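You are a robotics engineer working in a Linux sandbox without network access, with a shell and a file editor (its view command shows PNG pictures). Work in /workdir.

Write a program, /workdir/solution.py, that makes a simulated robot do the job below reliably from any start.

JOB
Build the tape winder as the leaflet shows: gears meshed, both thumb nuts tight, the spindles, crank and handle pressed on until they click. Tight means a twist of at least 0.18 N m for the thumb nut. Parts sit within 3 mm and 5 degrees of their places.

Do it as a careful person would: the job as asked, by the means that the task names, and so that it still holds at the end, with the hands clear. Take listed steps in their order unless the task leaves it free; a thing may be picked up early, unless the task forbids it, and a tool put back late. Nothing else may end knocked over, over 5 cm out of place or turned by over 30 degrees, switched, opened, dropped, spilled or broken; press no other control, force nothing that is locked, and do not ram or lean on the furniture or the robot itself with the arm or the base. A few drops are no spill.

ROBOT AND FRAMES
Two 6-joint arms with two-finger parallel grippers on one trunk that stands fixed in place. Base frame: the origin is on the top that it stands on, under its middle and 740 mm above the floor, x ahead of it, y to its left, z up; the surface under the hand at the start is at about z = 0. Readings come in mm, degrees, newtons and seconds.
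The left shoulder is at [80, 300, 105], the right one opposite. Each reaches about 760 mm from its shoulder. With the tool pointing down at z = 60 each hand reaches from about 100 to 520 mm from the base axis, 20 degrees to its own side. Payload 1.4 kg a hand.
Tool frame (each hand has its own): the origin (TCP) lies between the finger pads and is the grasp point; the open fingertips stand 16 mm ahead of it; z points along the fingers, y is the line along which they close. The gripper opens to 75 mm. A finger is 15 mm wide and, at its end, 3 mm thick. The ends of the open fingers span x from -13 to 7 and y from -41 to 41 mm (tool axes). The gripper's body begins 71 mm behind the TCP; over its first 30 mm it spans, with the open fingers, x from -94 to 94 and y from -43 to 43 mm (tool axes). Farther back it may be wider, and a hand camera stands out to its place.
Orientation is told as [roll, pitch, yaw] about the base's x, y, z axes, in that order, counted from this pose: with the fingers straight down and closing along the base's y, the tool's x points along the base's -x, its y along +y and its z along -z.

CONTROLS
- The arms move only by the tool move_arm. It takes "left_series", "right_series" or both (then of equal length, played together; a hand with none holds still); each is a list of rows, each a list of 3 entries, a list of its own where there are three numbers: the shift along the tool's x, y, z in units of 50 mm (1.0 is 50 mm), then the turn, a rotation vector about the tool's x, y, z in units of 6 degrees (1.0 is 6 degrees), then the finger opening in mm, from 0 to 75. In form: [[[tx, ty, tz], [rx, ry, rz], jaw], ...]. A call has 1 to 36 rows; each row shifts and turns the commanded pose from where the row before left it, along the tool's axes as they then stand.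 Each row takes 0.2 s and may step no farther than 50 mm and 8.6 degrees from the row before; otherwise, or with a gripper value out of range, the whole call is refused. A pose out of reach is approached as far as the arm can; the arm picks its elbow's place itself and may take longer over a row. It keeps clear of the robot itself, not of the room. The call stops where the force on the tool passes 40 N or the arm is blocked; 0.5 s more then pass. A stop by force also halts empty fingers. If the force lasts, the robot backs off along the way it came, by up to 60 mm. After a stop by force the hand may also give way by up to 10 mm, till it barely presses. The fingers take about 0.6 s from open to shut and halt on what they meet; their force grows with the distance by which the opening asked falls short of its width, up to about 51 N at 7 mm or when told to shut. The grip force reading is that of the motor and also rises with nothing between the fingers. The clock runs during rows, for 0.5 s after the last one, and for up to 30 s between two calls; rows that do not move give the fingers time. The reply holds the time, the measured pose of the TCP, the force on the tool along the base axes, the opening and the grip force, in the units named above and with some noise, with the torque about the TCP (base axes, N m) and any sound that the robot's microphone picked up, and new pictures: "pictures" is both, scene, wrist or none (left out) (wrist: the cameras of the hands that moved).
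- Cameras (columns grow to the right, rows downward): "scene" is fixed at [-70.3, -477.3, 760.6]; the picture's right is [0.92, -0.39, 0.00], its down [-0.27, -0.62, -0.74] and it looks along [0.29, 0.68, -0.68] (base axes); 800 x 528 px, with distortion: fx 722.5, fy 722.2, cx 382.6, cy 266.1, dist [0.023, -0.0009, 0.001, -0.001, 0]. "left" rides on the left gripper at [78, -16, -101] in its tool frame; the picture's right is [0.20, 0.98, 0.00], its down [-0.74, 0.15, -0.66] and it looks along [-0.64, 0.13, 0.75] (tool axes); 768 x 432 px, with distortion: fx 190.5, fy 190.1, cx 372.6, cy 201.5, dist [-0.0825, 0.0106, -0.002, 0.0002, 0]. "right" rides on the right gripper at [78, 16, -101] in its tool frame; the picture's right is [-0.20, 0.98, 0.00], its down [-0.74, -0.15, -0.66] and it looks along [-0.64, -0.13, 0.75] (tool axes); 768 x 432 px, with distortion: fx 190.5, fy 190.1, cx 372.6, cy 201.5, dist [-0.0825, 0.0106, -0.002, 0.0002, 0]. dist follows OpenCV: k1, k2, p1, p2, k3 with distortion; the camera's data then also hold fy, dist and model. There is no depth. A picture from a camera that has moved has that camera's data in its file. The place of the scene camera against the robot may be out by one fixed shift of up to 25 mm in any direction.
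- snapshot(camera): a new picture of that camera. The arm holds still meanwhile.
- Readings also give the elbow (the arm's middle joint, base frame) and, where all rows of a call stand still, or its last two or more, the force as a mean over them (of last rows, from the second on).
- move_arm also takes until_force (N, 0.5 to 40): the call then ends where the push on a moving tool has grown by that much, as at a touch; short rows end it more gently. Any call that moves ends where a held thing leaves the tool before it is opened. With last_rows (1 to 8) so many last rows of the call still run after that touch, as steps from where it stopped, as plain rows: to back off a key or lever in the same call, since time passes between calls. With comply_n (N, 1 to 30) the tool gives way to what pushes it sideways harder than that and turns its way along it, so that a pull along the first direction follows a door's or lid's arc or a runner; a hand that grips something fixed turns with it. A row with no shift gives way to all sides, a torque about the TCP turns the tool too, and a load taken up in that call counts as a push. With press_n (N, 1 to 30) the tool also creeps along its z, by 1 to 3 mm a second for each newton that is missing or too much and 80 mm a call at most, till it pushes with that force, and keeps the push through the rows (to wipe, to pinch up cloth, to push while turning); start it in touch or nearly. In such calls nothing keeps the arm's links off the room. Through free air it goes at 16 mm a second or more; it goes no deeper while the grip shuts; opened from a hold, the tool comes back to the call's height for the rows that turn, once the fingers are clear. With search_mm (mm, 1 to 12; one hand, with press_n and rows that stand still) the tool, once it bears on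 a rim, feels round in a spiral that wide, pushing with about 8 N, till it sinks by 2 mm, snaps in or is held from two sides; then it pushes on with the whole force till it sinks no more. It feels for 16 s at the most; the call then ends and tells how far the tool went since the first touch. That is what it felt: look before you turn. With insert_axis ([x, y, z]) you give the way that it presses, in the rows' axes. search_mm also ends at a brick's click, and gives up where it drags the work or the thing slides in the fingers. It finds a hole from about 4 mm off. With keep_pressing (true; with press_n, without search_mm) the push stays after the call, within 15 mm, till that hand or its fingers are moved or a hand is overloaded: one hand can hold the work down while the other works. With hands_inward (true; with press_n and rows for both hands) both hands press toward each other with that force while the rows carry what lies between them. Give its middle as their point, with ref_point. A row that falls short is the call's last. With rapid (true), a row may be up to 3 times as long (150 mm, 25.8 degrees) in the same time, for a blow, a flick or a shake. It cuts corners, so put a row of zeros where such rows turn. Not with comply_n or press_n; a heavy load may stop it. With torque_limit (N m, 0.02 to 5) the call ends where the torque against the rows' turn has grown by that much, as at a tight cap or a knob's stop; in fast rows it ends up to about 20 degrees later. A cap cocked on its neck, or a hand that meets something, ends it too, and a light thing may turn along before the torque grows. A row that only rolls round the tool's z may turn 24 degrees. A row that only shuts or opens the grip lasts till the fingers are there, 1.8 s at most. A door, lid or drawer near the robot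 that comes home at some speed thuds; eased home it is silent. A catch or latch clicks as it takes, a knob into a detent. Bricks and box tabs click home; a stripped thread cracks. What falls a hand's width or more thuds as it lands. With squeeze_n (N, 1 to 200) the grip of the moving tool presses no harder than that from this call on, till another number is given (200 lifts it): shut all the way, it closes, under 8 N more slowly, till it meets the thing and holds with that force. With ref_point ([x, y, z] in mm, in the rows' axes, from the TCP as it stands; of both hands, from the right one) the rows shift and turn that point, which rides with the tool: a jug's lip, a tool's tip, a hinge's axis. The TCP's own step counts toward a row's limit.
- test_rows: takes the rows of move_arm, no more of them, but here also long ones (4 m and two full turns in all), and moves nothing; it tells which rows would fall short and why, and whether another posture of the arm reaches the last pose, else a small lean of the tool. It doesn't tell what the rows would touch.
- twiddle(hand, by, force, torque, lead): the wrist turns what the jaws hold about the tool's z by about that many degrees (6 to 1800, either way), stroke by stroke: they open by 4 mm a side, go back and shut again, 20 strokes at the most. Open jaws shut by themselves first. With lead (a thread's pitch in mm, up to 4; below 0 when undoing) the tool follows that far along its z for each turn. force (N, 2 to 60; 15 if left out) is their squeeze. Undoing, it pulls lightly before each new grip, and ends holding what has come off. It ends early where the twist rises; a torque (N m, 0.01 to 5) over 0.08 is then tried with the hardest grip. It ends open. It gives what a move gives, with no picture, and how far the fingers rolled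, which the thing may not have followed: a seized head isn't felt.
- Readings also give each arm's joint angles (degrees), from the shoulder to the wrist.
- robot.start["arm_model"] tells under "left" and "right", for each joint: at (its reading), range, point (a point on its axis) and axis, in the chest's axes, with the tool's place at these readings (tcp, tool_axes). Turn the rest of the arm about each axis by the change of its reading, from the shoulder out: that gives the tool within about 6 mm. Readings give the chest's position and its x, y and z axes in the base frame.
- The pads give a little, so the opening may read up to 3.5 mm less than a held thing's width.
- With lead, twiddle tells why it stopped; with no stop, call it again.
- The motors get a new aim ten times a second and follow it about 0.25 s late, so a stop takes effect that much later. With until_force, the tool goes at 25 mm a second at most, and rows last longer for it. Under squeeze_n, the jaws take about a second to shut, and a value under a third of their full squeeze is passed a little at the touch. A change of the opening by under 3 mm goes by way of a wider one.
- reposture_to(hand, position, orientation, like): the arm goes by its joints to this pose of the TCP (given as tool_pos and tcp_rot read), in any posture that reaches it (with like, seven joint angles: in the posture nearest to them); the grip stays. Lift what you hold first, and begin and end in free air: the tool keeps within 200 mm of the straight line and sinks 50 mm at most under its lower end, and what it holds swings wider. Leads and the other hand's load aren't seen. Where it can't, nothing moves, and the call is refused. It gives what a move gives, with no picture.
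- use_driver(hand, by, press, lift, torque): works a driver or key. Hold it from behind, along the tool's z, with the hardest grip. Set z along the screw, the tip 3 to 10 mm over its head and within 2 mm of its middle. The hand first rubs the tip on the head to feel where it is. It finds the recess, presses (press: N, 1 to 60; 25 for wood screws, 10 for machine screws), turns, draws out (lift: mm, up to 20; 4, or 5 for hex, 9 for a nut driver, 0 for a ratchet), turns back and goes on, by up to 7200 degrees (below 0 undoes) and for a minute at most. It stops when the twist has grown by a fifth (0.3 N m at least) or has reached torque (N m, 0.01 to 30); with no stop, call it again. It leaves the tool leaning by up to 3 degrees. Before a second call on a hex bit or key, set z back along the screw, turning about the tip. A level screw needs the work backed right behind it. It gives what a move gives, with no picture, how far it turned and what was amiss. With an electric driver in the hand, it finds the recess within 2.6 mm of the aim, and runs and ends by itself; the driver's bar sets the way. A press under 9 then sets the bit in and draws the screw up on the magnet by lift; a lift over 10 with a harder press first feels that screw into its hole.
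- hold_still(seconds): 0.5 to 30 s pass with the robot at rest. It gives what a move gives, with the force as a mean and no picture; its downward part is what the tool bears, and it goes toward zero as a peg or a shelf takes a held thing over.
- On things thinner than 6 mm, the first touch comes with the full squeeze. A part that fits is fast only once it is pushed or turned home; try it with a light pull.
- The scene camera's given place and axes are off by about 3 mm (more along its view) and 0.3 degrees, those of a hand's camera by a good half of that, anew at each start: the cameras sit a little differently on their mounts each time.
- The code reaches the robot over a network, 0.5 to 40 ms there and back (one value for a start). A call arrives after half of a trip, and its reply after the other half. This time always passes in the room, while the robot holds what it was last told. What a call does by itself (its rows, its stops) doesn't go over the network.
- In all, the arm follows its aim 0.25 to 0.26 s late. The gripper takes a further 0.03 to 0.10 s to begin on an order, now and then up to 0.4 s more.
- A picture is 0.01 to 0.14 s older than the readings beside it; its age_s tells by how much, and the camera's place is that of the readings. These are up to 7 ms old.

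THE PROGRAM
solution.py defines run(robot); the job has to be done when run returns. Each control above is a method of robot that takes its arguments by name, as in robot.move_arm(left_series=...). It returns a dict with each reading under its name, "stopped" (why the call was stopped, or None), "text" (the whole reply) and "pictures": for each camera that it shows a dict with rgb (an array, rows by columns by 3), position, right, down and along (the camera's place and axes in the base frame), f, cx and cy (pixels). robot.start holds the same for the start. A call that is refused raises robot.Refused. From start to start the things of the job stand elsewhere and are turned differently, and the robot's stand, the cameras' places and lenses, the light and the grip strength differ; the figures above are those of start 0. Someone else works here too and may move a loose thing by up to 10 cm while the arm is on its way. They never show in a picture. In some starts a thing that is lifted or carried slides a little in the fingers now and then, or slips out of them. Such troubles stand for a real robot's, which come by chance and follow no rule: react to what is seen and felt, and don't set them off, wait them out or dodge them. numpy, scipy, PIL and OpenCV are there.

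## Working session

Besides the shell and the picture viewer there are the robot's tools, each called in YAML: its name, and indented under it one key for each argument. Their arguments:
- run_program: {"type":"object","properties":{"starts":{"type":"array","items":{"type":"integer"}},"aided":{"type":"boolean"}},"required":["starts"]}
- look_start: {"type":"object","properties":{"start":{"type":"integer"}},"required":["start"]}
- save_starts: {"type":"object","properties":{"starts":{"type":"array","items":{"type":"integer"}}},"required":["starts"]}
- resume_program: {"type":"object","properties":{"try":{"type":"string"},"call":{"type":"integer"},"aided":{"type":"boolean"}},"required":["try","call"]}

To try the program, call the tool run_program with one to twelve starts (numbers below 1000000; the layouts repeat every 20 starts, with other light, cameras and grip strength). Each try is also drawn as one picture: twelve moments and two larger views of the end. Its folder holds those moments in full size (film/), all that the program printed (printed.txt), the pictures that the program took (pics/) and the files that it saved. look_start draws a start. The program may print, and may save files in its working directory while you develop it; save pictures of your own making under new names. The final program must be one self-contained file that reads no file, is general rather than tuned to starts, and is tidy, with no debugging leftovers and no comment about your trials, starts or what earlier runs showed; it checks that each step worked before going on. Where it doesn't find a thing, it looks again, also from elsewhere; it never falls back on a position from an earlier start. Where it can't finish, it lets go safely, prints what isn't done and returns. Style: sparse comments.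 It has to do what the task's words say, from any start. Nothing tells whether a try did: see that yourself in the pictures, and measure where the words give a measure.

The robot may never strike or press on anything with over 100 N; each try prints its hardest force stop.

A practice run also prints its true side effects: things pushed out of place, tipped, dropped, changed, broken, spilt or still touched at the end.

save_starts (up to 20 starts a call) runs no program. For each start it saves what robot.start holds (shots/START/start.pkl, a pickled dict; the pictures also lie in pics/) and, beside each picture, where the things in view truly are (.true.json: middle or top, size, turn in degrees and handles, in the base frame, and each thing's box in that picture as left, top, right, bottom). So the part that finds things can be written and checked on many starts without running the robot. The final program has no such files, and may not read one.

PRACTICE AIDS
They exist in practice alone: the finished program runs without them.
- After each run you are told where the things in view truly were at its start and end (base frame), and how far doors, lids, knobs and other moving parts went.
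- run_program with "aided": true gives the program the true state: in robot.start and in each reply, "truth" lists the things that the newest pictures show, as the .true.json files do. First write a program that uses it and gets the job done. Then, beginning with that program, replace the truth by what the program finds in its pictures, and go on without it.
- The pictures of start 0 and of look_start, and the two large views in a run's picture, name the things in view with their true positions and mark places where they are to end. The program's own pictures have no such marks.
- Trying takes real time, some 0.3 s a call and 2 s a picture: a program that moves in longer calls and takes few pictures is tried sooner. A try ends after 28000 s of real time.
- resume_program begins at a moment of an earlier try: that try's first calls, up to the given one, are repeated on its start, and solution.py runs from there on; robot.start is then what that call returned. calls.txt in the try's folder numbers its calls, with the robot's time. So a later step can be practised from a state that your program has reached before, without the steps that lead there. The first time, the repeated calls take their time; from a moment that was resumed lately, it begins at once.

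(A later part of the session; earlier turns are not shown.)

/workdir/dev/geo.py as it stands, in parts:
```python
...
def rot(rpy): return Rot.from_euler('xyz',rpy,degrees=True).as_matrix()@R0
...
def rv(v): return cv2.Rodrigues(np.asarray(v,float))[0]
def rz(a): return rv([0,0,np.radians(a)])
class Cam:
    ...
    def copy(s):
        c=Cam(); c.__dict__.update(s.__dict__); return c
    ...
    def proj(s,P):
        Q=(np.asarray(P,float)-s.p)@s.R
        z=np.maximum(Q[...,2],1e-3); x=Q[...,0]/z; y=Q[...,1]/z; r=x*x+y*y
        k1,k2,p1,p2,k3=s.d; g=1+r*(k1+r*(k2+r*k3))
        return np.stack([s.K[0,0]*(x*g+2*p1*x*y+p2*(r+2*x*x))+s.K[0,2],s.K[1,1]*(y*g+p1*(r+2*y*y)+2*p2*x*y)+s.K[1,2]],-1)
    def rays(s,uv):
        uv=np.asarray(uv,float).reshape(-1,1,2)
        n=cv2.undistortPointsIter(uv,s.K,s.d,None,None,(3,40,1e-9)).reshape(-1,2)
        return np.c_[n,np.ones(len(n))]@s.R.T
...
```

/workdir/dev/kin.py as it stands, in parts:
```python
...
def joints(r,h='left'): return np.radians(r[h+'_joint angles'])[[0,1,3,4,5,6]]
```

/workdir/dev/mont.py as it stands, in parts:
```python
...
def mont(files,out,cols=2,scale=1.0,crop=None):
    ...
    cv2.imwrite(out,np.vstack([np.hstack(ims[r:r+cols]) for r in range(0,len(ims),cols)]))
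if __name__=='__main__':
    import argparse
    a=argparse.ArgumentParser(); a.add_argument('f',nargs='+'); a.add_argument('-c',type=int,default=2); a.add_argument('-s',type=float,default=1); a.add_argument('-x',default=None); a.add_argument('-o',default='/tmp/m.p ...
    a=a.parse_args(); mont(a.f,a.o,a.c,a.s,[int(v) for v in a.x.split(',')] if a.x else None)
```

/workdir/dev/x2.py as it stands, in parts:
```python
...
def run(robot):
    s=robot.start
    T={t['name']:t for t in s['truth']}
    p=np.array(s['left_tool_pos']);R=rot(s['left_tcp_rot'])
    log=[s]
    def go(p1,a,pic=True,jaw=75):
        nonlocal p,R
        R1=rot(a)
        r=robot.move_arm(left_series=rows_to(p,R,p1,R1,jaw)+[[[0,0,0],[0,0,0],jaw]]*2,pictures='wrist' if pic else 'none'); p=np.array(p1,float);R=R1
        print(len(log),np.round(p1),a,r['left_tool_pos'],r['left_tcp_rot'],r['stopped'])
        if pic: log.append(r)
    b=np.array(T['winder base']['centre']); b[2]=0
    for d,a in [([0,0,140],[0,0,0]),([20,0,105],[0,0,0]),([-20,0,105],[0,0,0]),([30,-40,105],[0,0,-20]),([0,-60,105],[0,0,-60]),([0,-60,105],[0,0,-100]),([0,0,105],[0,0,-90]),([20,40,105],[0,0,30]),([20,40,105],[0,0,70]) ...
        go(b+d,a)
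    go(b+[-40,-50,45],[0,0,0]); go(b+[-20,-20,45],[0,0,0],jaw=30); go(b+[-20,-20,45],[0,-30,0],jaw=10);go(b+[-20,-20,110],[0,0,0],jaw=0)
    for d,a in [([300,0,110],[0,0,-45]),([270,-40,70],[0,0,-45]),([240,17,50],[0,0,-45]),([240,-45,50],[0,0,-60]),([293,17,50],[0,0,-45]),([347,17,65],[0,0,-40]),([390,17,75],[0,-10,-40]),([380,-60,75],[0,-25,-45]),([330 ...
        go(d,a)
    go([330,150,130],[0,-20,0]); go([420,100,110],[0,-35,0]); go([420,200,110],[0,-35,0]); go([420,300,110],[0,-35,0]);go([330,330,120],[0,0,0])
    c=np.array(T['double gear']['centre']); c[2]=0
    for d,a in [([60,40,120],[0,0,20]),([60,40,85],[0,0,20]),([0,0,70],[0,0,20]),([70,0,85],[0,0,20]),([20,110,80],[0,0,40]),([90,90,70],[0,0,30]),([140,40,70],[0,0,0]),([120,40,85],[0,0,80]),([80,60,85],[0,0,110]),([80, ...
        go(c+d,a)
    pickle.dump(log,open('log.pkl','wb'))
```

```bash
cd /workdir; cat > dev/vis.py <<'E'
import numpy as np, cv2
from geo import *

def pose(p=(0,0,0),R=None):
    T=np.eye(4); T[:3,3]=p
    if R is not None: T[:3,:3]=R
    return T
def at(T,P): return np.asarray(P,float)@T[:3,:3].T+T[:3,3]
def inv(T): return pose(-T[:3,:3].T@T[:3,3],T[:3,:3].T)

class Body:
    def __init__(s,kind,T,shapes): s.kind=kind; s.T=T; s.shapes=shapes

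def outline(shapes,eye,step):
    """points, tangents, shape index, tag for edges; counts depend on step only"""
    P=[];D=[];I=[]
    def add(p,d,i): P.append(p); D.append(np.broadcast_to(d,p.shape)); I.append(np.full(len(p),i))
    def circle(x,y,r,z,i,n):
        a=np.arange(n)*2*np.pi/n; c,s=np.cos(a),np.sin(a)
        add(np.c_[x+r*c,y+r*s,0*a+z],np.c_[-s,c,0*a],i)
    def line(a,b,i,n):
        a,b=np.array(a,float),np.array(b,float); t=(np.arange(n)+.5)/n
        add(a+t[:,None]*(b-a),(b-a)/np.linalg.norm(b-a),i)
    for i,sh in enumerate(shapes):
        k=sh[0]
        if k=='cyl':
            x,y,r,z0,z1=sh[2:7]; n=24 if len(sh)<8 else sh[7]
            if n==0: continue
            circle(x,y,r,z1,i,n); circle(x,y,r,z0,i,n)
            d=np.hypot(eye[0]-x,eye[1]-y); a=np.arctan2(eye[1]-y,eye[0]-x); b=np.arccos(min(1,r/max(d,1e-6)))
            for t in (a-b,a+b): line([x+r*np.cos(t),y+r*np.sin(t),z0],[x+r*np.cos(t),y+r*np.sin(t),z1],i,6)
        elif k=='ring': circle(*sh[2:6],i,16)
        elif k=='box':
            x0,x1,y0,y1,z0,z1=sh[2:8]; nx,ny=sh[8:10]
            for z in (z0,z1):
                for y in (y0,y1):
                    if nx: line([x0,y,z],[x1,y,z],i,nx)
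                for x in (x0,x1):
                    if ny: line([x,y0,z],[x,y1,z],i,ny)
        elif k=='gear':
            n,r,half,z0,z1=sh[2:7]
            for sg in (-1,1):
                a=np.arange(n)*2*np.pi/n+sg*half/r; t=a-sg*.35
                add(np.c_[r*np.cos(a),r*np.sin(a),0*a+z1],np.c_[np.cos(t),np.sin(t),0*a],i)
    return np.vstack(P),np.vstack(D),np.concatenate(I)

def cast(bodies,eye,dirs):
    n=len(dirs); best=np.where(dirs[:,2]<-1e-6,-eye[2]/np.minimum(dirs[:,2],-1e-6),1e6); who=np.full(n,-1); 
    for b,B in enumerate(bodies):
        o=at(inv(B.T),eye); D=dirs@B.T[:3,:3]; D=np.where(np.abs(D)<1e-9,1e-9,D)
        for i,sh in enumerate(B.shapes):
            k=sh[0]
            if k=='ring': continue
            if k=='box':
                lo=(np.array(sh[2:8:2])-o)/D; hi=(np.array(sh[3:8:2])-o)/D
                a=np.minimum(lo,hi); t0=a.max(1); t1=np.maximum(lo,hi).min(1); face=a.argmax(1)
            else:
                x,y,r,z0,z1=sh[2:7] if k=='cyl' else (0,0,sh[3]+2.2,sh[5],sh[6])
                ox,oy=o[0]-x,o[1]-y; A=D[:,0]**2+D[:,1]**2; Bq=ox*D[:,0]+oy*D[:,1]; q=Bq*Bq-A*(ox*ox+oy*oy-r*r)
                w=np.sqrt(np.maximum(q,0)); s0=(-Bq-w)/A; s1=np.where(q>0,(-Bq+w)/A,-1)
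                lo=(z0-o[2])/D[:,2]; hi=(z1-o[2])/D[:,2]; a=np.minimum(lo,hi)
                t0=np.maximum(s0,a); t1=np.minimum(s1,np.maximum(lo,hi)); face=np.where(a>s0,2,0)
            hit=(t0<t1)&(t0>0)&(t0<best); best=np.where(hit,t0,best); who=np.where(hit,(b*32+i)*4+face,who)
    return who,best

FING=[np.array([(8,0,16),(8,2,16),(-6,0,16),(-6,2,16),(8,7,-10),(8,0,-10),(-24,0,-10)],float),np.array([(8,7,-10),(8,0,-10),(-24,0,-10),(8,25,-55),(8,25,-65),(8,0,-65),(-45,0,-45),(-45,0,-65)],float)]
class View(Cam):
    def __init__(s,r,hand='left'):
        Cam.__init__(s,r['pictures'][hand]); s.r=r
        s.tool=pose(r[hand+'_tool_pos'],rot(r[hand+'_tcp_rot'])); s.mount=inv(s.tool)@pose(s.p,s.R)
        s.img=cv2.GaussianBlur(s.rgb.astype('f4'),(0,0),.6)
        m=np.ones(s.rgb.shape[:2],'u1'); w=r[hand+'_grip_width']/2
        for sg in (-1,1):
            for F in FING:
                u=s.proj(at(s.tool,(F+[0,w,0])*[1,sg,1])); cv2.fillConvexPoly(m,cv2.convexHull(np.round(u).astype('i4')),0)
        m[262:]=0; m[:1]=0; m[:,:1]=0; m[:,-1:]=0
        s.free=cv2.distanceTransform(m,cv2.DIST_L2,3)

def sample(img,u): 
    return cv2.remap(img,u[...,0].astype('f4'),u[...,1].astype('f4'),cv2.INTER_LINEAR,borderMode=cv2.BORDER_CONSTANT)

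def edges(v,bodies,use,reach,clear=1.6):
    """visible clean model edges and where the picture has them"""
    out=[]
    for b in use:
        B=bodies[b]; P,D,I=outline(B.shapes,at(inv(B.T),v.p),1)
        out.append((np.full(len(P),b),np.arange(len(P)),I,P,at(B.T,P),D@B.T[:3,:3].T,np.array([B.shapes[i][0] in('ring','gear') for i in I])))
    bi,ix,I,P,W,D,flat=[np.concatenate(a) for a in zip(*out)]
    Q=(W-v.p)@v.R; u=v.proj(W); t=v.proj(W+D*.05)-u; tl=np.linalg.norm(t,axis=1); t/=tl[:,None]+1e-12
    ok=(Q[:,2]>20)&(np.hypot(Q[:,0],Q[:,1])<1.9*Q[:,2])&(sample(v.free,u[None])[0]>3.5)&(tl>.01)
    bi,ix,I,P,W,u,t,flat=[a[ok] for a in (bi,ix,I,P,W,u,t,flat)]
    if not len(u): return None
    n=np.c_[-t[:,1],t[:,0]]; offs=np.array([-clear,-.25,0,.25,clear])
    d=v.rays((u[:,None]+offs[:,None]*n[:,None]).reshape(-1,2)); d/=np.linalg.norm(d,axis=1)[:,None]
    who,dep=[a.reshape(-1,5) for a in cast(bodies,v.p,d)]
    dist=np.linalg.norm(W-v.p,axis=1); own=who//4==(bi*32+I)[:,None]
    seen=np.maximum(dep[:,1],dep[:,3])>dist-1.2
    ok=seen&(who[:,0]==who[:,1])&(who[:,3]==who[:,4])&np.where(flat,np.abs(dep[:,2]-dist)<1,(who[:,1]!=who[:,3])&(own[:,1]|own[:,3])&(np.minimum(dep[:,1],dep[:,3])>dist-6))
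    bi,ix,I,P,W,u,t,n,who,flat=[a[ok] for a in (bi,ix,I,P,W,u,t,n,who,flat)]
    if not len(u): return None
    s=np.arange(-reach-1,reach+1.01,.25)
    g=u[:,None]+s[:,None]*n[:,None]
    pr=sum(sample(v.img,g+k*t[:,None]) for k in (-.6,0,.6))/3
    dv=pr[:,4:]-pr[:,:-4]; s=s[2:-2]
    m=np.linalg.norm(dv,axis=2)*(sample(v.free,g[:,2:-2])>2)
    pk=np.zeros_like(m); pk[:,1:-1]=np.where((m[:,1:-1]>=m[:,:-2])&(m[:,1:-1]>m[:,2:]),m[:,1:-1],0)
    k=np.clip((pk*np.exp(-.5*(s/(reach+.5))**2)).argmax(1),1,len(s)-2); r=np.arange(len(k))
    a,b,c=m[r,k-1],m[r,k],m[r,k+1]
    off=s[k]+.25*np.clip(.5*(a-c)/np.minimum(a-2*b+c,-1e-6),-.5,.5); st=pk[r,k]
    ok=st>3
    return dict(b=bi[ok],ix=ix[ok],sh=I[ok],P=P[ok],W=W[ok],u=(u+off[:,None]*n)[ok],n=n[ok],off=off[ok],st=st[ok],who=who[ok],u0=u[ok])

def draw(v,bodies,e,crop=(0,0,768,270),k=2):
    x0,y0,x1,y1=crop
    o=cv2.resize(v.rgb[y0:y1,x0:x1,::-1],None,fx=k,fy=k,interpolation=cv2.INTER_CUBIC).copy()
    f=lambda u:tuple(np.round(((u-[x0,y0]+.5)*k-.5)*16).astype(int))
    if e:
        for u,w in zip(e['u'],v.proj(e['W'])):
            cv2.line(o,f(u),f(w),(0,0,255),1,cv2.LINE_AA,4); cv2.circle(o,f(w),12,(255,255,0),-1,cv2.LINE_AA,4)
    return o
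E
cat > dev/model.py <<'E'
import numpy as np
G=dict(bx=75,by=105,bz=16,mx=75,my=105,mz=6,s1x=32,s1y=-21.3,s2x=-6.5,s2y=-43.5,s3x=-45,s3y=-66,sr=4,sz=23,fr=6,fz=17,rx=32,ry=70,rr=4,rz=75,
 ax=110,ay=100,tx=110,ty=100,
 br=11,b1=9.3,b2=6,b3=4,wr=12,w1=4.2,pr=8,p1=4.3,nr=13,n1=4.2,spr=8,spz=9,sp2=4,hr=9,hz=24,
 dx=27,dy=84,dz=8,dh=70,dhr=4.5,dby=-21.3,dbr=7,dr0=46,dr1=50,drx=27,drz=16,dpy=21.3,dpr=3,dpz=14,
 c_z=10,c_r=26,c_h=1.5,c_hr=11,c_hz=29,c_pr=5.5, t_z0=12,t_z=22,t_r=26,t_h=1.5,t_hr=10, y_z0=12,y_z=22,y_r=16,y_h=1.5,y_br=13,y_sr=6,y_sz=41,y_pr=3.5,
 k_r=11,k_z=12,k_h=5.5,k_w=7,k_l=36,k_z0=0,k_z1=7,k_p=30,k_pr=3.5,k_pz=17,
 trx=-70,try_=0,kx=-70,ky=50)
def shapes(kind,G=G):
    class g: pass
    g.__dict__ if 0 else None
    g=type('g',(),G)
    if kind=='base':
        S=[('box','grey',-g.bx,g.bx,-g.by,g.by,g.mz,g.bz,40,50),('box','grey',-g.mx,g.mx,-g.my,g.my,0,g.mz,40,50)]
        for x,y in ((g.s1x,g.s1y),(g.s2x,g.s2y),(g.s3x,g.s3y)): S+=[('cyl','steel',x,y,g.fr,g.bz,g.fz,16),('cyl','steel',x,y,g.sr,g.fz,g.sz,12)]
        for y in (-g.ry,g.ry): S+=[('cyl','steel',g.rx,y,g.rr,g.bz,g.rz,12)]
        return S
    if kind=='trayA': return [('box','wood',-g.ax,g.ax,-g.ay,g.ay,0,9,40,40)]
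    if kind=='trayB': return [('box','wood',-g.tx,g.tx,-g.ty,g.ty,0,9,40,40)]
    if kind=='bearing': return [('cyl','steel',0,0,g.br,0,7),('ring','',0,0,g.b1,7),('ring','',0,0,g.b2,7)]
    if kind=='washer': return [('cyl','steel',0,0,g.wr,0,2)]
    if kind=='pillar': return [('cyl','white',0,0,g.pr,0,34),('ring','',0,0,g.p1,34)]
    if kind=='nut': return [('cyl','green',0,0,g.nr,0,14),('ring','',0,0,g.n1,14)]
    if kind in('red','blue'): return [('cyl',kind,0,0,g.spr,0,g.spz),('cyl',kind,0,0,g.sp2,g.spz,21,12)]
    if kind=='handle': return [('cyl','orange',0,0,g.hr,0,g.hz)]
    if kind=='deck': return [('box','purple',-g.dx,g.dx,-g.dy,g.dy,0,g.dz,16,44),('box','purple',-g.drx,g.drx,g.dr0,g.dr1,g.dz,g.drz,14,2),('box','purple',-g.drx,g.drx,-g.dr1,-g.dr0,g.dz,g.drz,14,2),('ring','',0,g.dh,g.dhr,g.dz),('ring','',0,-g.dh,g.dhr,g.dz),('ring','',0,g.dby,g.dbr,g.dz),('cyl','purple',0,g.dpy,g.dpr,g.dz,g.dpz,10)]
    if kind=='orange': return [('gear',kind,26,g.c_r,g.c_h,0,g.c_z),('cyl',kind,0,0,g.c_hr,g.c_z,g.c_hz),('cyl',kind,0,0,g.c_pr,g.c_hz,38,16)]
    if kind=='teal': return [('gear',kind,26,g.t_r,g.t_h,g.t_z0,g.t_z),('cyl',kind,0,0,g.t_hr,g.t_z,28),('cyl',kind,0,0,17,0,g.t_z0,0)]
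    if kind=='yellow': return [('gear',kind,16,g.y_r,g.y_h,g.y_z0,g.y_z),('cyl',kind,0,0,g.y_br,0,g.y_z0),('cyl',kind,0,0,g.y_sr,g.y_z,g.y_sz,16),('cyl',kind,0,0,g.y_pr,g.y_sz,46,12)]
    if kind=='crank': return [('cyl','green',0,0,g.k_r,0,g.k_z),('ring','',0,0,g.k_h,g.k_z),('box','green',-g.k_w,g.k_w,-g.k_l,0,g.k_z0,g.k_z1,5,12),('cyl','green',0,-g.k_p,g.k_pr,g.k_z1,g.k_pz,12)]
E
cat > /tmp/t1.py <<'E'
import sys; sys.path.insert(0,'dev')
from vis import *; from kin import *; from model import *; from mont import mont
from scipy.optimize import least_squares
L=pickle.load(open('runs/004_start4/log.pkl','rb')); K=Kin(L[0])
man={1:[-10.6,3.3,6.2,-0.3,-3.8,-3.2],7:[-1.9,-3.9,7.3,-1.3,-3.4,-3.5],10:[-13.4,-4.6,6.1,1.1,-3.7,-2.9],11:[-9.3,1.7,5.2,0.4,-4.,-2.7]}
def pred(i,o):
    q=joints(L[i]); a=K.fk(q); b=K.fk(q+o); c=Cam(L[i]['pictures']['left']); Rd=b[1]@a[1].T
    return np.r_[b[0]+Rd@(c.p-a[0])-c.p,Rot.from_matrix(Rd).as_rotvec()]
o=least_squares(lambda o:np.concatenate([(pred(i,o)-np.r_[m[:3],np.radians(m[3:])])*[1,1,1,150,150,150] for i,m in man.items()]+[o*20]),np.zeros(6)); print(np.degrees(o.x).round(2),o.fun.round(1))
np.save('/tmp/off.npy',o.x)
def world(G=G):
    TB=pose([262,192,0],rz(-9)); TA=pose([320,-45,0]); TD=pose([374,465,0],rz(2))
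    B=[Body('base',TB,shapes('base')),Body('trayA',TA,shapes('trayA')),Body('trayB',TD@pose([G['trx'],G['try_'],0]),shapes('trayB'))]
    for k,x,y,z in [('bearing',-81,62,15),('bearing',-81,0,15),('bearing',-81,-62,15),('washer',-27,62,18),('washer',-27,0,18),('red',-27,-62,9),('nut',27,62,9),('nut',27,0,9),('blue',27,-62,9),('pillar',81,62,9),('pillar',81,0,9),('handle',81,-62,9)]: B.append(Body(k,TA@pose([x,y,z]),shapes(k)))
    for k,x,y,z in [('deck',0,0,18),('orange',-143,60,9),('teal',-143,-60,9),('yellow',-70,-65,9),('crank',G['kx'],G['ky'],9)]: B.append(Body(k,TD@pose([x,y,z]),shapes(k)))
    return B
B=world(); ims=[]
for i in (1,20,39,43):
    v=View(L[i]); x=pred(i,o.x); v.p=v.p+x[:3]; v.R=rv(x[3:])@v.R
    e=edges(v,B,range(len(B)),1); ims.append(draw(v,B,e,(150,0,650,260),2))
mont(ims,'/tmp/m.png',2)
E
time python3 /tmp/t1.py
```

```text
[ 2.32 -3.21  0.37 -0.52  1.42 -1.13] [-0.5 -1.4 -1.7  0.6  0.4 -0.5 -0.6  1.5  1.3  0.9 -0.3  0.3 -0.9  1.9
  0.3 -2.   0.2 -1.3  2.4 -1.4  0.2 -0.8  1.1 -0.1  0.8 -1.1  0.1 -0.2
  0.5 -0.4]
real	0m1.769s
user	0m1.563s
sys	0m0.304s
```

View /tmp/m.png

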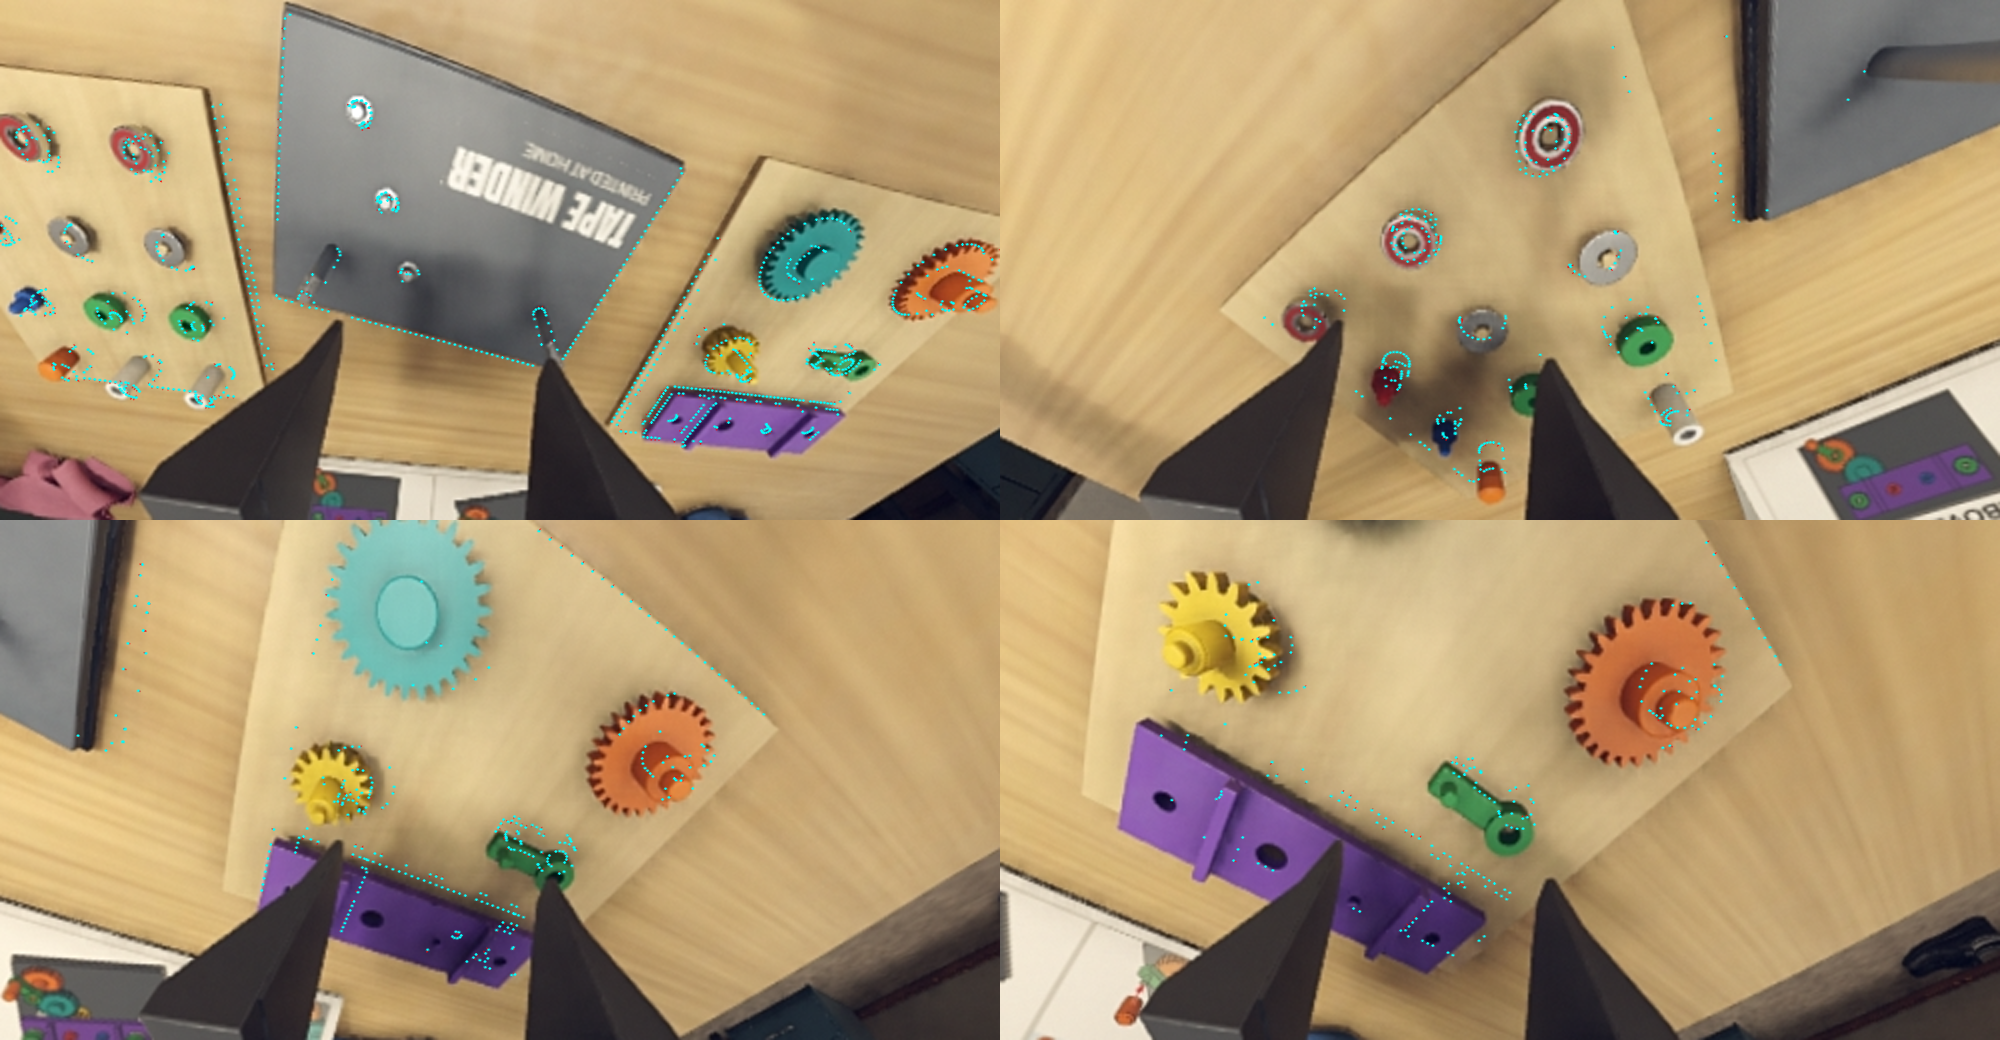

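```bash
cd /workdir; cat >> dev/vis.py <<'E'

def wood_colour(rgb):
    x=rgb[::3,::3].reshape(-1,3).astype('f4')+1; a=np.log(x[:,0]/x[:,1]); b=np.log(x[:,2]/x[:,1])
    ok=(x[:,1]>60)&(x[:,0]<254)&(a>0)&(a<.45)&(b<-.15)&(b>-.8)
    return np.median(x[ok],0) if ok.sum()>200 else np.array([210,175,115.])
NAMES=['wood','grey','white','red','orange','yellow','green','teal','blue','purple','other']
def classes(rgb,wood):
    x=cv2.GaussianBlur(rgb.astype('f4'),(0,0),.7)*(np.array([205,172,118])/wood).astype('f4')
    h,s,val=cv2.split(cv2.cvtColor(x,cv2.COLOR_RGB2HSV))
    c=np.full(h.shape,10,'u1')
    c[(h>24)&(h<52)&(s>.27)]=0
    c[(s<=.27)|((h>170)&(h<260)&(s<.42))]=1
    c[(s<=.27)&(val>165)]=2
    lit=val>25
    c[((h>335)|(h<5))&(s>.4)&lit]=3
    c[(h>=5)&(h<28)&(s>.56)&lit]=4
    c[(h>38)&(h<62)&(s>.6)&lit]=5
    c[(h>85)&(h<155)&(s>.3)&lit]=6
    c[(h>=155)&(h<198)&(s>.3)&lit]=7
    c[(h>=205)&(h<245)&(s>.5)&lit]=8
    c[(h>=252)&(h<305)&(s>.3)&lit]=9
    return c
PAL=np.array([(120,170,200),(90,90,90),(255,255,255),(0,0,255),(0,128,255),(0,255,255),(0,200,0),(200,200,0),(255,0,0),(200,0,150),(0,0,0)],'u1')
E
cat > /tmp/a.py <<'E'
import sys; sys.path.insert(0,'dev')
from vis import *; from mont import mont
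ims=[]
for i in range(20):
    s=pickle.load(open(f'shots/{i}/start.pkl','rb'))
    l=s['pictures']['left']['rgb']; r=s['pictures']['right']['rgb']
    wl,wr=wood_colour(l[:260]),wood_colour(r[:260]); print(i,wl,wr,end='; ')
    if i%2==0 or i in(1,15):
        a=np.hstack([r[:130,490:700],l[:130,230:420],l[:215,420:720][::1][:215]][:2]); 
        c=np.hstack([PAL[classes(r,wr)][:130,490:700],PAL[classes(l,wl)][:130,230:420]])
        ims.append(np.hstack([np.vstack([a[:,:,::-1],c]),np.vstack([l[:130,470:700,::-1],PAL[classes(l,wl)][:130,470:700]])]))
mont(ims,'/tmp/m.png',3)
E
python3 /tmp/a.py
```

```text
0 [179. 149. 102.] [171. 137.  89.]; 1 [198. 160. 109.] [173. 141.  95.]; 2 [192. 162. 118.] [179. 151. 107.]; 3 [165. 139. 102.] [185. 152. 111.]; 4 [199. 170. 120.] [179. 144.  97.]; 5 [192. 163. 120.] [198. 165. 119.]; 6 [200. 163. 117.] [185. 149. 104.]; 7 [184. 154. 112.] [187. 155. 111.]; 8 [200. 171. 124.] [181. 154. 109.]; 9 [158. 130.  87.] [211. 176. 120.]; 10 [170. 143. 101.] [178. 154. 109.]; 11 [180. 148. 105.] [182. 155. 109.]; 12 [173. 146. 104.] [182. 166. 121.]; 13 [180. 148. 113.] [178. 154. 119.]; 14 [176. 143. 101.] [180. 162. 120.]; 15 [181. 158. 118.] [187. 155. 109.]; 16 [164. 139.  98.] [135. 114.  79.]; 17 [180. 149. 108.] [180. 147. 108.]; 18 [218. 179. 128.] [196. 156. 112.]; 19 [200. 172. 125.] [197. 165. 117.]; 
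```

View /tmp/m.png

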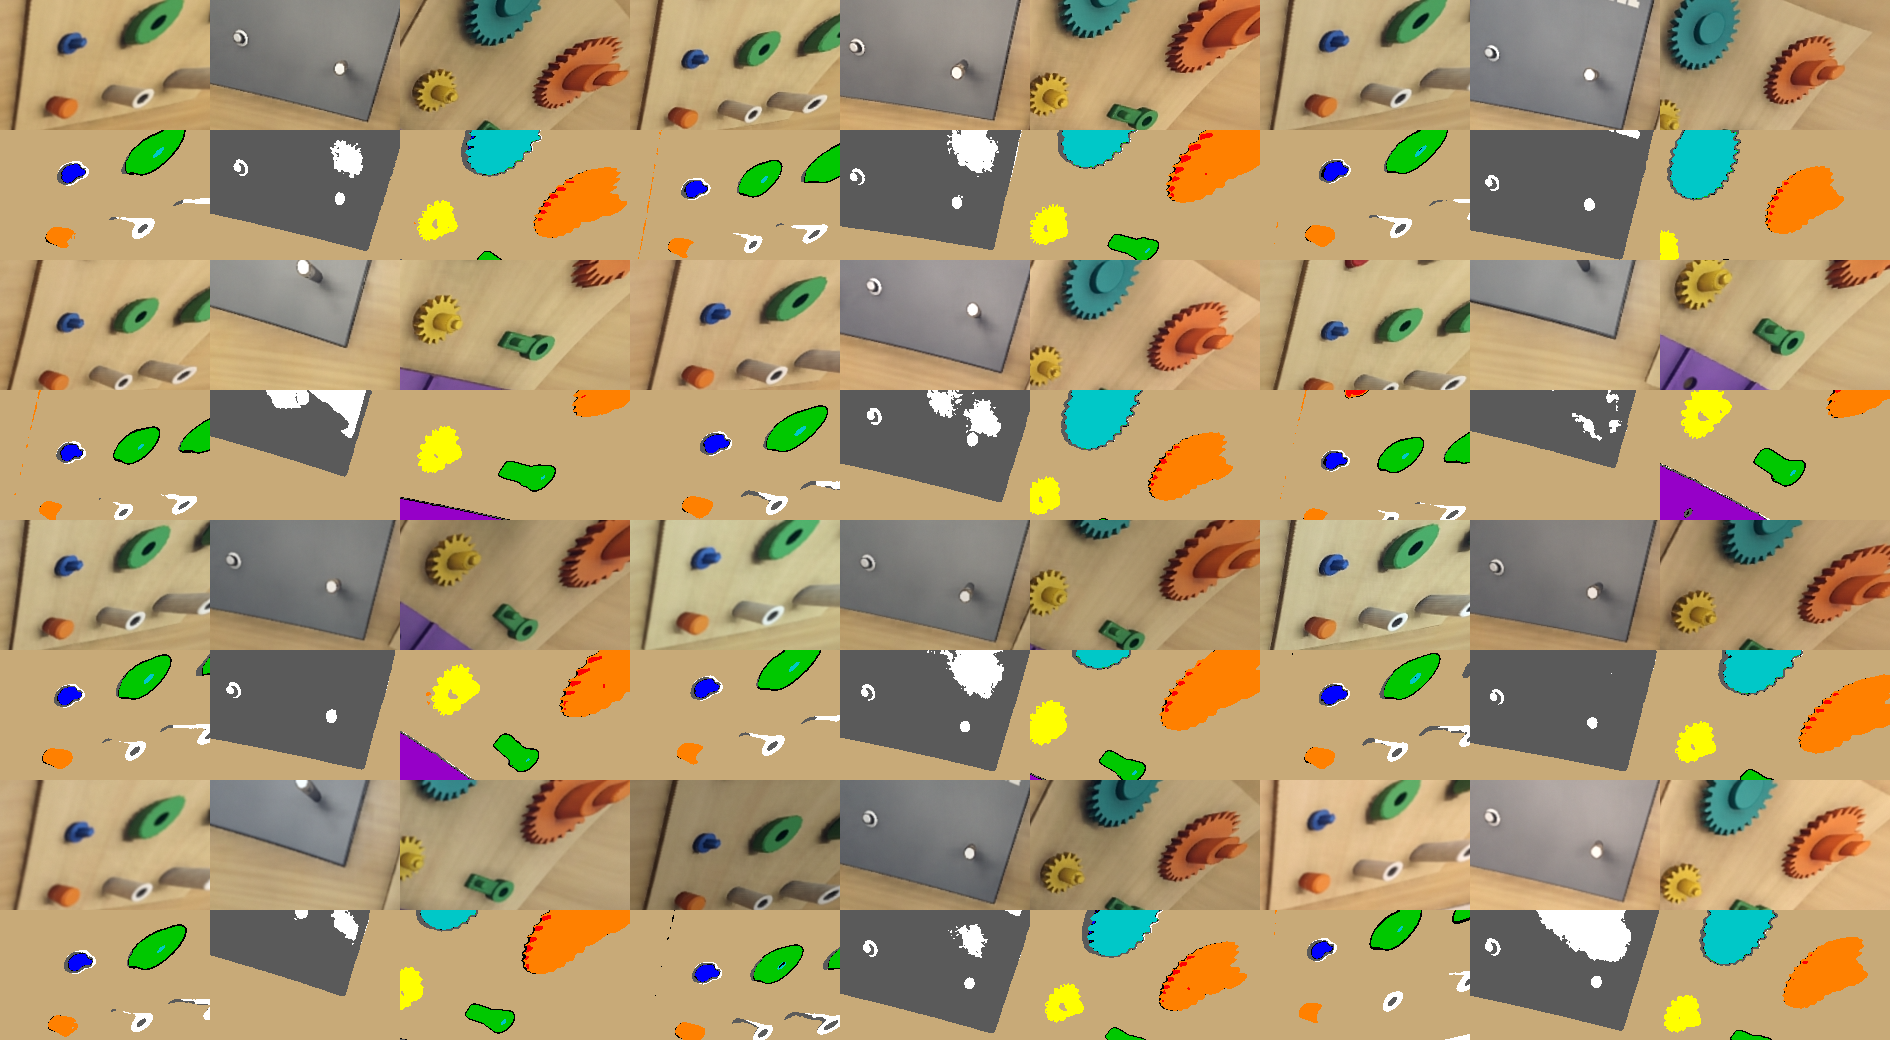

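```bash
cd /workdir; python3 - <<'E'
s=open('dev/vis.py').read()
s=s.replace("def edges(v,bodies,use,reach,clear=1.6):","def edges(v,bodies,use,reach,clear=1.6,coarse=False):")
s=s.replace("""    s=np.arange(-reach-1,reach+1.01,.25)
""","""    if coarse:
        mat=np.zeros(len(bodies)*32+1,int)
        for b,B in enumerate(bodies):
            for i,sh in enumerate(B.shapes): mat[b*32+i]=CLS.get(sh[1],0)
        ma,mb=mat[who[:,0]//4],mat[who[:,4]//4]; A=np.maximum(ma,mb); sg=np.where(ma>mb,1,-1)
        s=np.arange(-reach-3,reach+3.01,1.)
        g=(u[:,None]+s[:,None]*n[:,None]).astype('f4')
        c=cv2.remap(v.cls,g[...,0],g[...,1],cv2.INTER_NEAREST); fr=sample(v.free,g)>1
        f=np.where(c==A[:,None],1.,-1.)*fr*sg[:,None]
        cs=np.cumsum(np.c_[np.zeros(len(f)),f],1); sc=(2*cs[:,3:-3]-cs[:,:-6]-cs[:,6:])/6; s=s[2:-3]+.5
        k=(sc-.3*np.abs(s)/reach).argmax(1); r=np.arange(len(k)); off=s[k]; st=sc[r,k]*30; ok=(st>20)&(ma!=mb)&~flat
        return dict(b=bi[ok],ix=ix[ok],sh=I[ok],P=P[ok],W=W[ok],u=(u+off[:,None]*n)[ok],n=n[ok],off=off[ok],st=st[ok],who=who[ok],u0=u[ok])
    s=np.arange(-reach-1,reach+1.01,.25)
""")
s=s.replace("        s.free=cv2","        s.cls=classes(s.rgb,wood_colour(s.rgb[:260]))\n        s.free=cv2")
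s=s.replace("    c[(s<=.27)&(val>165)]=2\n","").replace("c[(h>=5)&(h<28)&(s>.56)&lit]=4","c[(h>=5)&(((h<28)&(s>.62))|((h<24)&(s>.4)))&lit]=4")
s+='''
CLS=dict(wood=0,grey=1,steel=1,white=1,red=3,orange=4,yellow=5,green=6,teal=7,blue=8,purple=9)
def jac(v,W,n):
    """d(pixel along n)/d(world point)"""
    u=v.proj(W); return np.stack([((v.proj(W+e*.01)-u)*n).sum(1)*100 for e in np.eye(3)],1)
def fit_cam(v,bodies,use,steps,sig=(8,3)):
    p0,R0_=v.p.copy(),v.R.copy()
    for reach,coarse,sc in steps:
        e=edges(v,bodies,use,reach,coarse=coarse)
        if e is None or len(e['u'])<10: return None
        for it in range(5):
            r=((e['u']-v.proj(e['W']))*e['n']).sum(1); g=jac(v,e['W'],e['n']); J=-np.c_[g,np.cross(e['W']-v.p,g)]
            w=np.minimum(e['st']/15,1)/(1+(r/sc)**2)/sc**2
            Lm=np.diag(np.r_[[sig[0]**-2.]*3,[np.radians(sig[1])**-2]*3]); x0=np.r_[v.p-p0,Rot.from_matrix(v.R@R0_.T).as_rotvec()]
            H=J.T@(J*w[:,None])+Lm; x=np.linalg.solve(H,J.T@(w*r)-Lm@x0); v.p=v.p+x[:3]; v.R=rv(x[3:])@v.R
    e['r']=r; e['H']=H
    return e
'''
open('dev/vis.py','w').write(s)
t=open('/tmp/t1.py').read()
t=t[:t.index("B=world(); ims")]+'''
B=world(); V={}
for i in range(1,50):
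    if i in (34,35,36): continue
    v=View(L[i]); x=pred(i,o.x); v.p=v.p+x[:3]; v.R=rv(x[3:])@v.R
    e=fit_cam(v,B,range(len(B)),[(16,1,5),(12,1,3),(8,1,2),(5,1,1.5),(3,1,1)]); V[i]=(v.p,v.R)
    print(i,len(e['r']),np.median(np.abs(e['r'])).round(2),end='; ')
    if i in (1,20,39,43): ims=globals().get('ims',[])+[draw(v,B,edges(v,B,range(len(B)),1),(150,0,650,260),2)]
mont(ims,'/tmp/m.png',2); pickle.dump(V,open('/tmp/V.pkl','wb'))
'''
open('/tmp/t2.py','w').write(t)
E
time python3 /tmp/t2.py
```

```text
[ 2.32 -3.21  0.37 -0.52  1.42 -1.13] [-0.5 -1.4 -1.7  0.6  0.4 -0.5 -0.6  1.5  1.3  0.9 -0.3  0.3 -0.9  1.9
  0.3 -2.   0.2 -1.3  2.4 -1.4  0.2 -0.8  1.1 -0.1  0.8 -1.1  0.1 -0.2
  0.5 -0.4]
1 628 1.3; 2 570 1.25; 3 531 1.34; 4 368 1.2; 5 319 0.82; 6 227 0.58; 7 235 0.51; 8 243 0.82; 9 186 0.58; 10 172 0.49; 11 478 1.21; 12 418 1.07; 13 523 1.31; 14 457 1.2; 15 327 1.42; 16 413 1.56; 17 487 1.3; 18 585 1.3; 19 312 0.66; 20 272 0.73; 21 176 0.73; 22 209 1.08; 23 159 0.66; 24 284 0.76; 25 258 1.66; 26 224 1.34; 27 237 1.13; 28 58 0.97; 29 266 1.52; 30 283 0.68; 31 422 1.19; 32 558 1.15; 33 471 1.2; 37 247 0.9; 38 185 0.52; 39 171 0.53; 40 167 0.53; 41 132 0.38; 42 123 0.43; 43 141 0.58; 44 166 0.83; 45 138 0.46; 46 81 0.6; 47 218 0.57; 48 151 0.41; 49 159 0.54; 
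real	0m15.055s
user	0m14.591s
sys	0m0.760s
```

View /tmp/m.png

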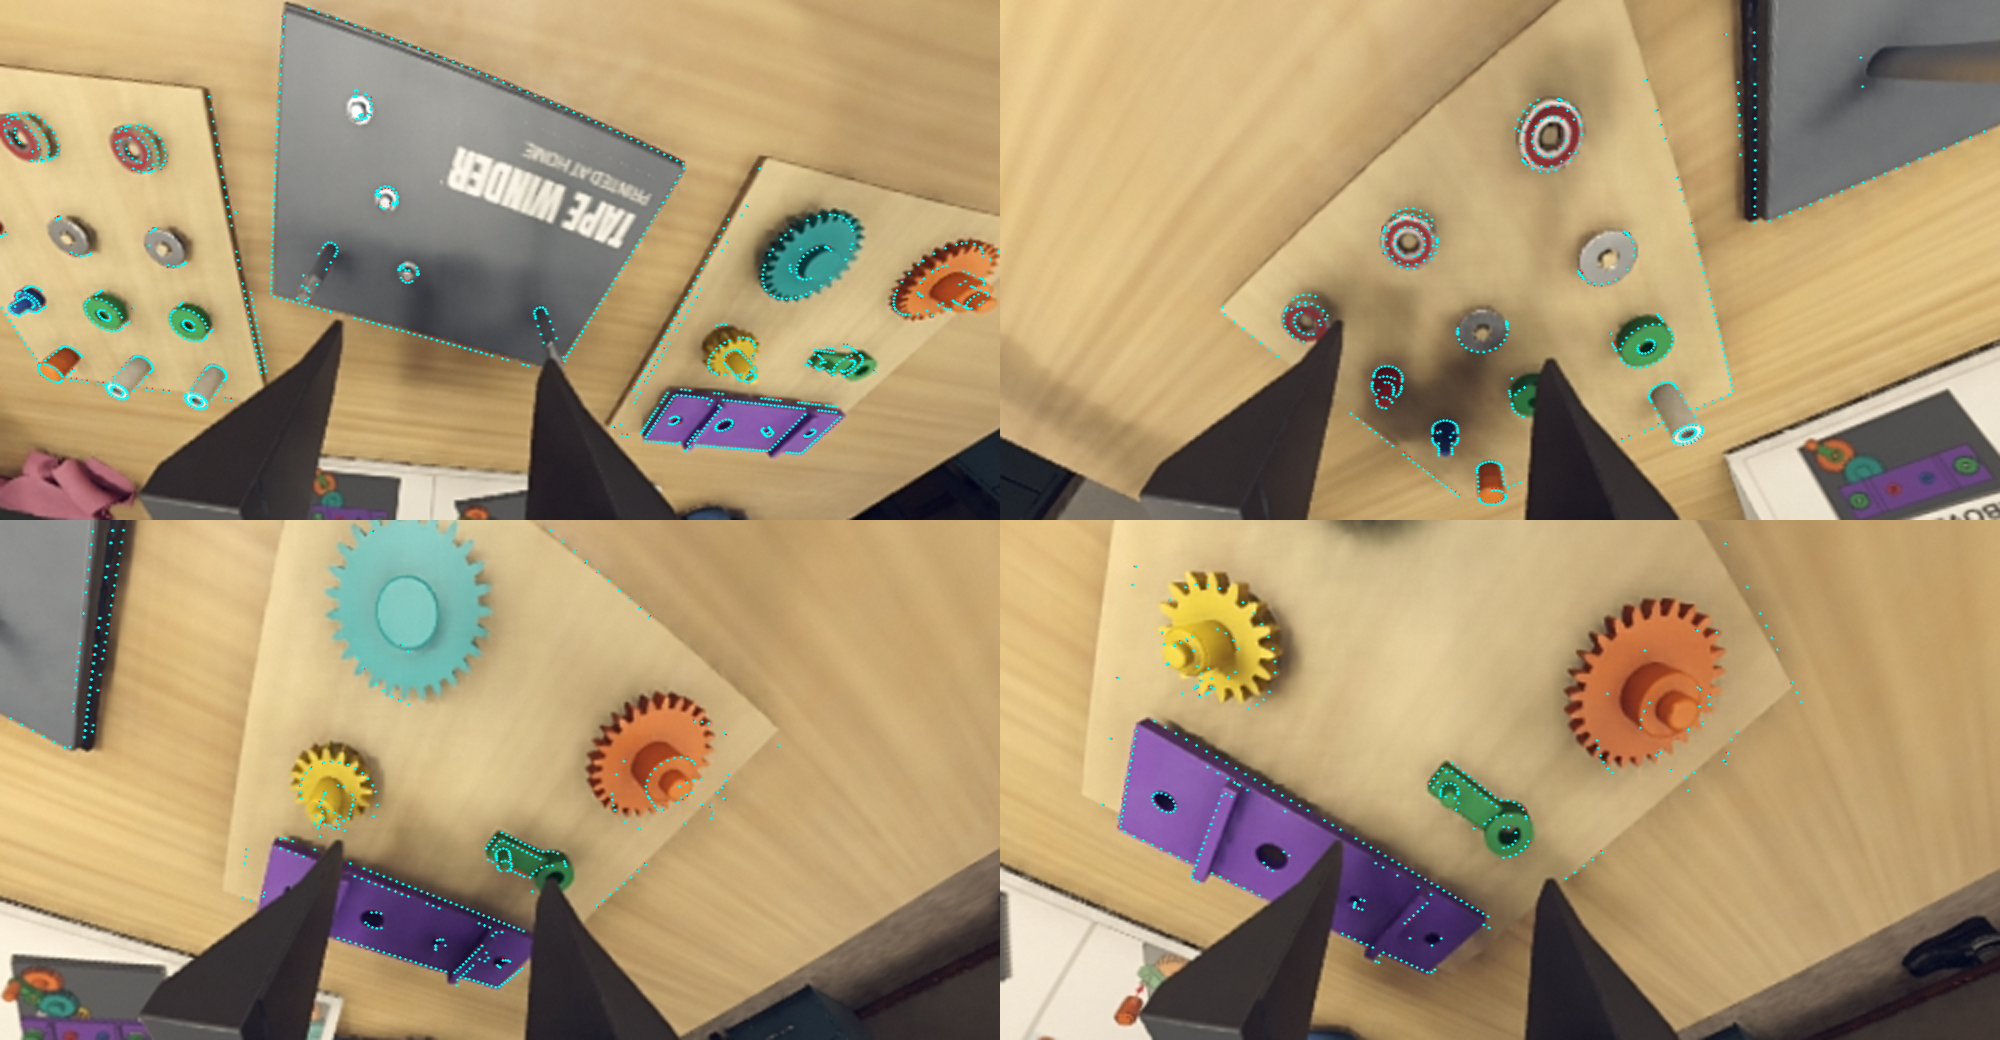

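```bash
cd /workdir; cat > dev/ba.py <<'E'
import sys; sys.path.insert(0,'dev')
from vis import *; from kin import *; from model import *; from mont import mont
import copy, os
L=pickle.load(open('runs/004_start4/log.pkl','rb')); K=Kin(L[0])
PA=[('bearing',-81,62,15),('bearing',-81,0,15),('bearing',-81,-62,15),('washer',-27,62,18),('washer',-27,0,18),('red',-27,-62,9),('nut',27,62,9),('nut',27,0,9),('blue',27,-62,9),('pillar',81,62,9),('pillar',81,0,9),('handle',81,-62,9)]
G.update(Bx=262,By=192,Ba=-9,Dx=374,Dy=465,Da=2,ox=-143,oy=60,oa=0,tex=-143,tey=-60,tea=0,yx=-70,yy=-65,ya=0,ka=0,tra=0,bx=74,by=104,tx=108,ty=100,try_=-3,Ax=0,Ay=0)
def world(G):
    TB=pose([G['Bx'],G['By'],0],rz(G['Ba'])); TA=pose([320,-45,0]); TD=pose([G['Dx'],G['Dy'],0],rz(G['Da']))
    B=[Body('base',TB,shapes('base',G)),Body('trayA',TA@pose([G['Ax'],G['Ay'],0]),shapes('trayA',G)),Body('trayB',TD@pose([G['trx'],G['try_'],0],rz(G['tra'])),shapes('trayB',G))]
    for k,x,y,z in PA: B.append(Body(k,TA@pose([x,y,z]),shapes(k,G)))
    for k,x,y,z,a in [('deck',0,0,18,0),('orange',G['ox'],G['oy'],9,G['oa']),('teal',G['tex'],G['tey'],9,G['tea']),('yellow',G['yx'],G['yy'],9,G['ya']),('crank',G['kx'],G['ky'],9,G['ka'])]: B.append(Body(k,TD@pose([x,y,z],rz(a)),shapes(k,G)))
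    return B
def load(f):
    V0=pickle.load(open(f,'rb')); V={}
    for i,(p,R) in V0.items():
        v=View(L[i]); v.p,v.R=p,R; V[i]=v
    return V
def pts(B,v,e):
    W=np.zeros((len(e['b']),3))
    for b in np.unique(e['b']):
        m=e['b']==b; W[m]=at(B[b].T,outline(B[b].shapes,at(inv(B[b].T),v.p),1)[0][e['ix'][m]])
    return W
def ba(V,G,keys,reach,sc,coarse=False,teeth=True,prior=3.):
    B=world(G); nk=len(keys); H=np.eye(nk)/prior**2; g=np.zeros(nk); keep=[]; tot=[]
    B2=[]
    for k in keys:
        G2=dict(G); G2[k]+=.01; W2=world(G2); ch=[b for b in range(len(B)) if W2[b].shapes!=B[b].shapes or not np.array_equal(W2[b].T,B[b].T)]; B2.append((W2,ch))
    for i,v in V.items():
        e=edges(v,B,range(len(B)),reach,coarse=coarse)
        if not teeth:
            m=np.array([B[b].shapes[s][0]!='gear' for b,s in zip(e['b'],e['sh'])]); e={k:a[m] for k,a in e.items()}
        r=e['off']; gw=jac(v,e['W'],e['n']); Jc=-np.c_[gw,np.cross(e['W']-v.p,gw)]; Jm=np.zeros((len(r),nk))
        for k,(W2,ch) in enumerate(B2):
            m=np.isin(e['b'],ch)
            if m.any(): Jm[m,k]=((pts(W2,v,dict(b=e['b'][m],ix=e['ix'][m]))-e['W'][m])*gw[m]).sum(1)*100
        w=np.minimum(e['st']/15,1)/(1+(r/sc)**2)/sc**2
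        A=Jc.T@(Jc*w[:,None])+np.diag([.1]*3+[3000]*3); C=Jc.T@(Jm*w[:,None]); a=Jc.T@(w*r); Ai=np.linalg.inv(A)
        H+=Jm.T@(Jm*w[:,None])-C.T@Ai@C; g+=Jm.T@(w*r)-C.T@Ai@a; keep.append((v,Ai,C,a)); tot.append(r)
    x=np.linalg.solve(H,g)
    for k,d in zip(keys,x): G[k]+=d
    for v,Ai,C,a in keep:
        d=Ai@(a-C@x); v.p=v.p+d[:3]; v.R=rv(d[3:])@v.R
    r=np.concatenate(tot); print(reach,len(r),np.median(np.abs(r)).round(3),np.abs(x).max().round(2),flush=True)
    return dict(zip(keys,np.sqrt(np.diag(np.linalg.inv(H)))))
def save(V,G): pickle.dump({i:(v.p,v.R) for i,v in V.items()},open('/tmp/V2.pkl','wb')); pickle.dump(G,open('/tmp/G.pkl','wb'))
if __name__=='__main__':
    V=load('/tmp/V.pkl'); V.pop(28)
    poses='Bx By Ba Dx Dy Da ox oy tex tey yx yy kx ky trx try_ tx ty'.split()
    for r,sc in ((5,2),(4,1.5),(3,1)): ba(V,G,poses+['bx','by','bz','mz'],r,sc,teeth=False)
    keys=[k for k in G if k not in 'oa tea ya c_r c_h t_r t_h y_r y_h t_z0 y_z0 k_z0 dx dy'.split()]
    for r,sc in ((3,1),(3,.8),(2,.6),(2,.5),(2,.5),(1.5,.4),(1.5,.4)): s=ba(V,G,keys,r,sc,teeth=False,prior=.5)
    print(' '.join(f'{k}={G[k]:.2f}' for k in keys)); save(V,G)
E
time python3 dev/ba.py
```

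```text
5 39100 1.305 2.03
4 39421 0.938 1.92
3 38695 0.746 1.17
3 38330 0.691 1.33
3 37958 0.58 0.71
2 37219 0.462 0.59
2 37309 0.421 0.48
2 37505 0.39 0.44
1.5 36639 0.336 0.29
1.5 36790 0.32 0.6
bx=73.51 by=103.08 bz=15.45 mx=74.53 my=104.07 mz=1.50 s1x=30.63 s1y=-21.42 s2x=-6.46 s2y=-42.71 s3x=-43.88 s3y=-64.13 sr=3.26 sz=23.15 fr=5.78 fz=16.92 rx=30.98 ry=68.30 rr=3.71 rz=74.36 ax=109.19 ay=99.28 tx=108.16 ty=104.76 br=10.61 b1=9.19 b2=6.03 b3=4.00 wr=11.83 w1=4.20 pr=7.94 p1=3.98 nr=12.51 n1=3.99 spr=7.77 spz=7.95 sp2=3.82 hr=8.62 hz=23.40 dz=8.16 dh=68.31 dhr=4.26 dby=-21.38 dbr=6.72 dr0=44.30 dr1=47.38 drx=27.51 drz=15.59 dpy=20.69 dpr=2.71 dpz=12.54 c_z=11.03 c_hr=9.93 c_hz=28.85 c_pr=4.88 t_z=20.30 t_hr=9.59 y_z=20.40 y_br=13.09 y_sr=5.89 y_sz=40.51 y_pr=2.93 k_r=10.86 k_z=9.91 k_h=5.09 k_w=7.33 k_l=38.74 k_z1=4.84 k_p=32.03 k_pr=3.40 k_pz=15.21 trx=-74.14 try_=-4.01 kx=-69.31 ky=54.20 Bx=261.57 By=192.16 Ba=-8.65 Dx=373.44 Dy=465.35 Da=1.84 ox=-142.72 oy=61.36 tex=-143.09 tey=-59.26 yx=-69.90 yy=-64.21 ka=0.37 tra=-0.09 Ax=-0.38 Ay=0.25
real	1m40.166s
user	2m17.078s
sys	0m1.623s
```

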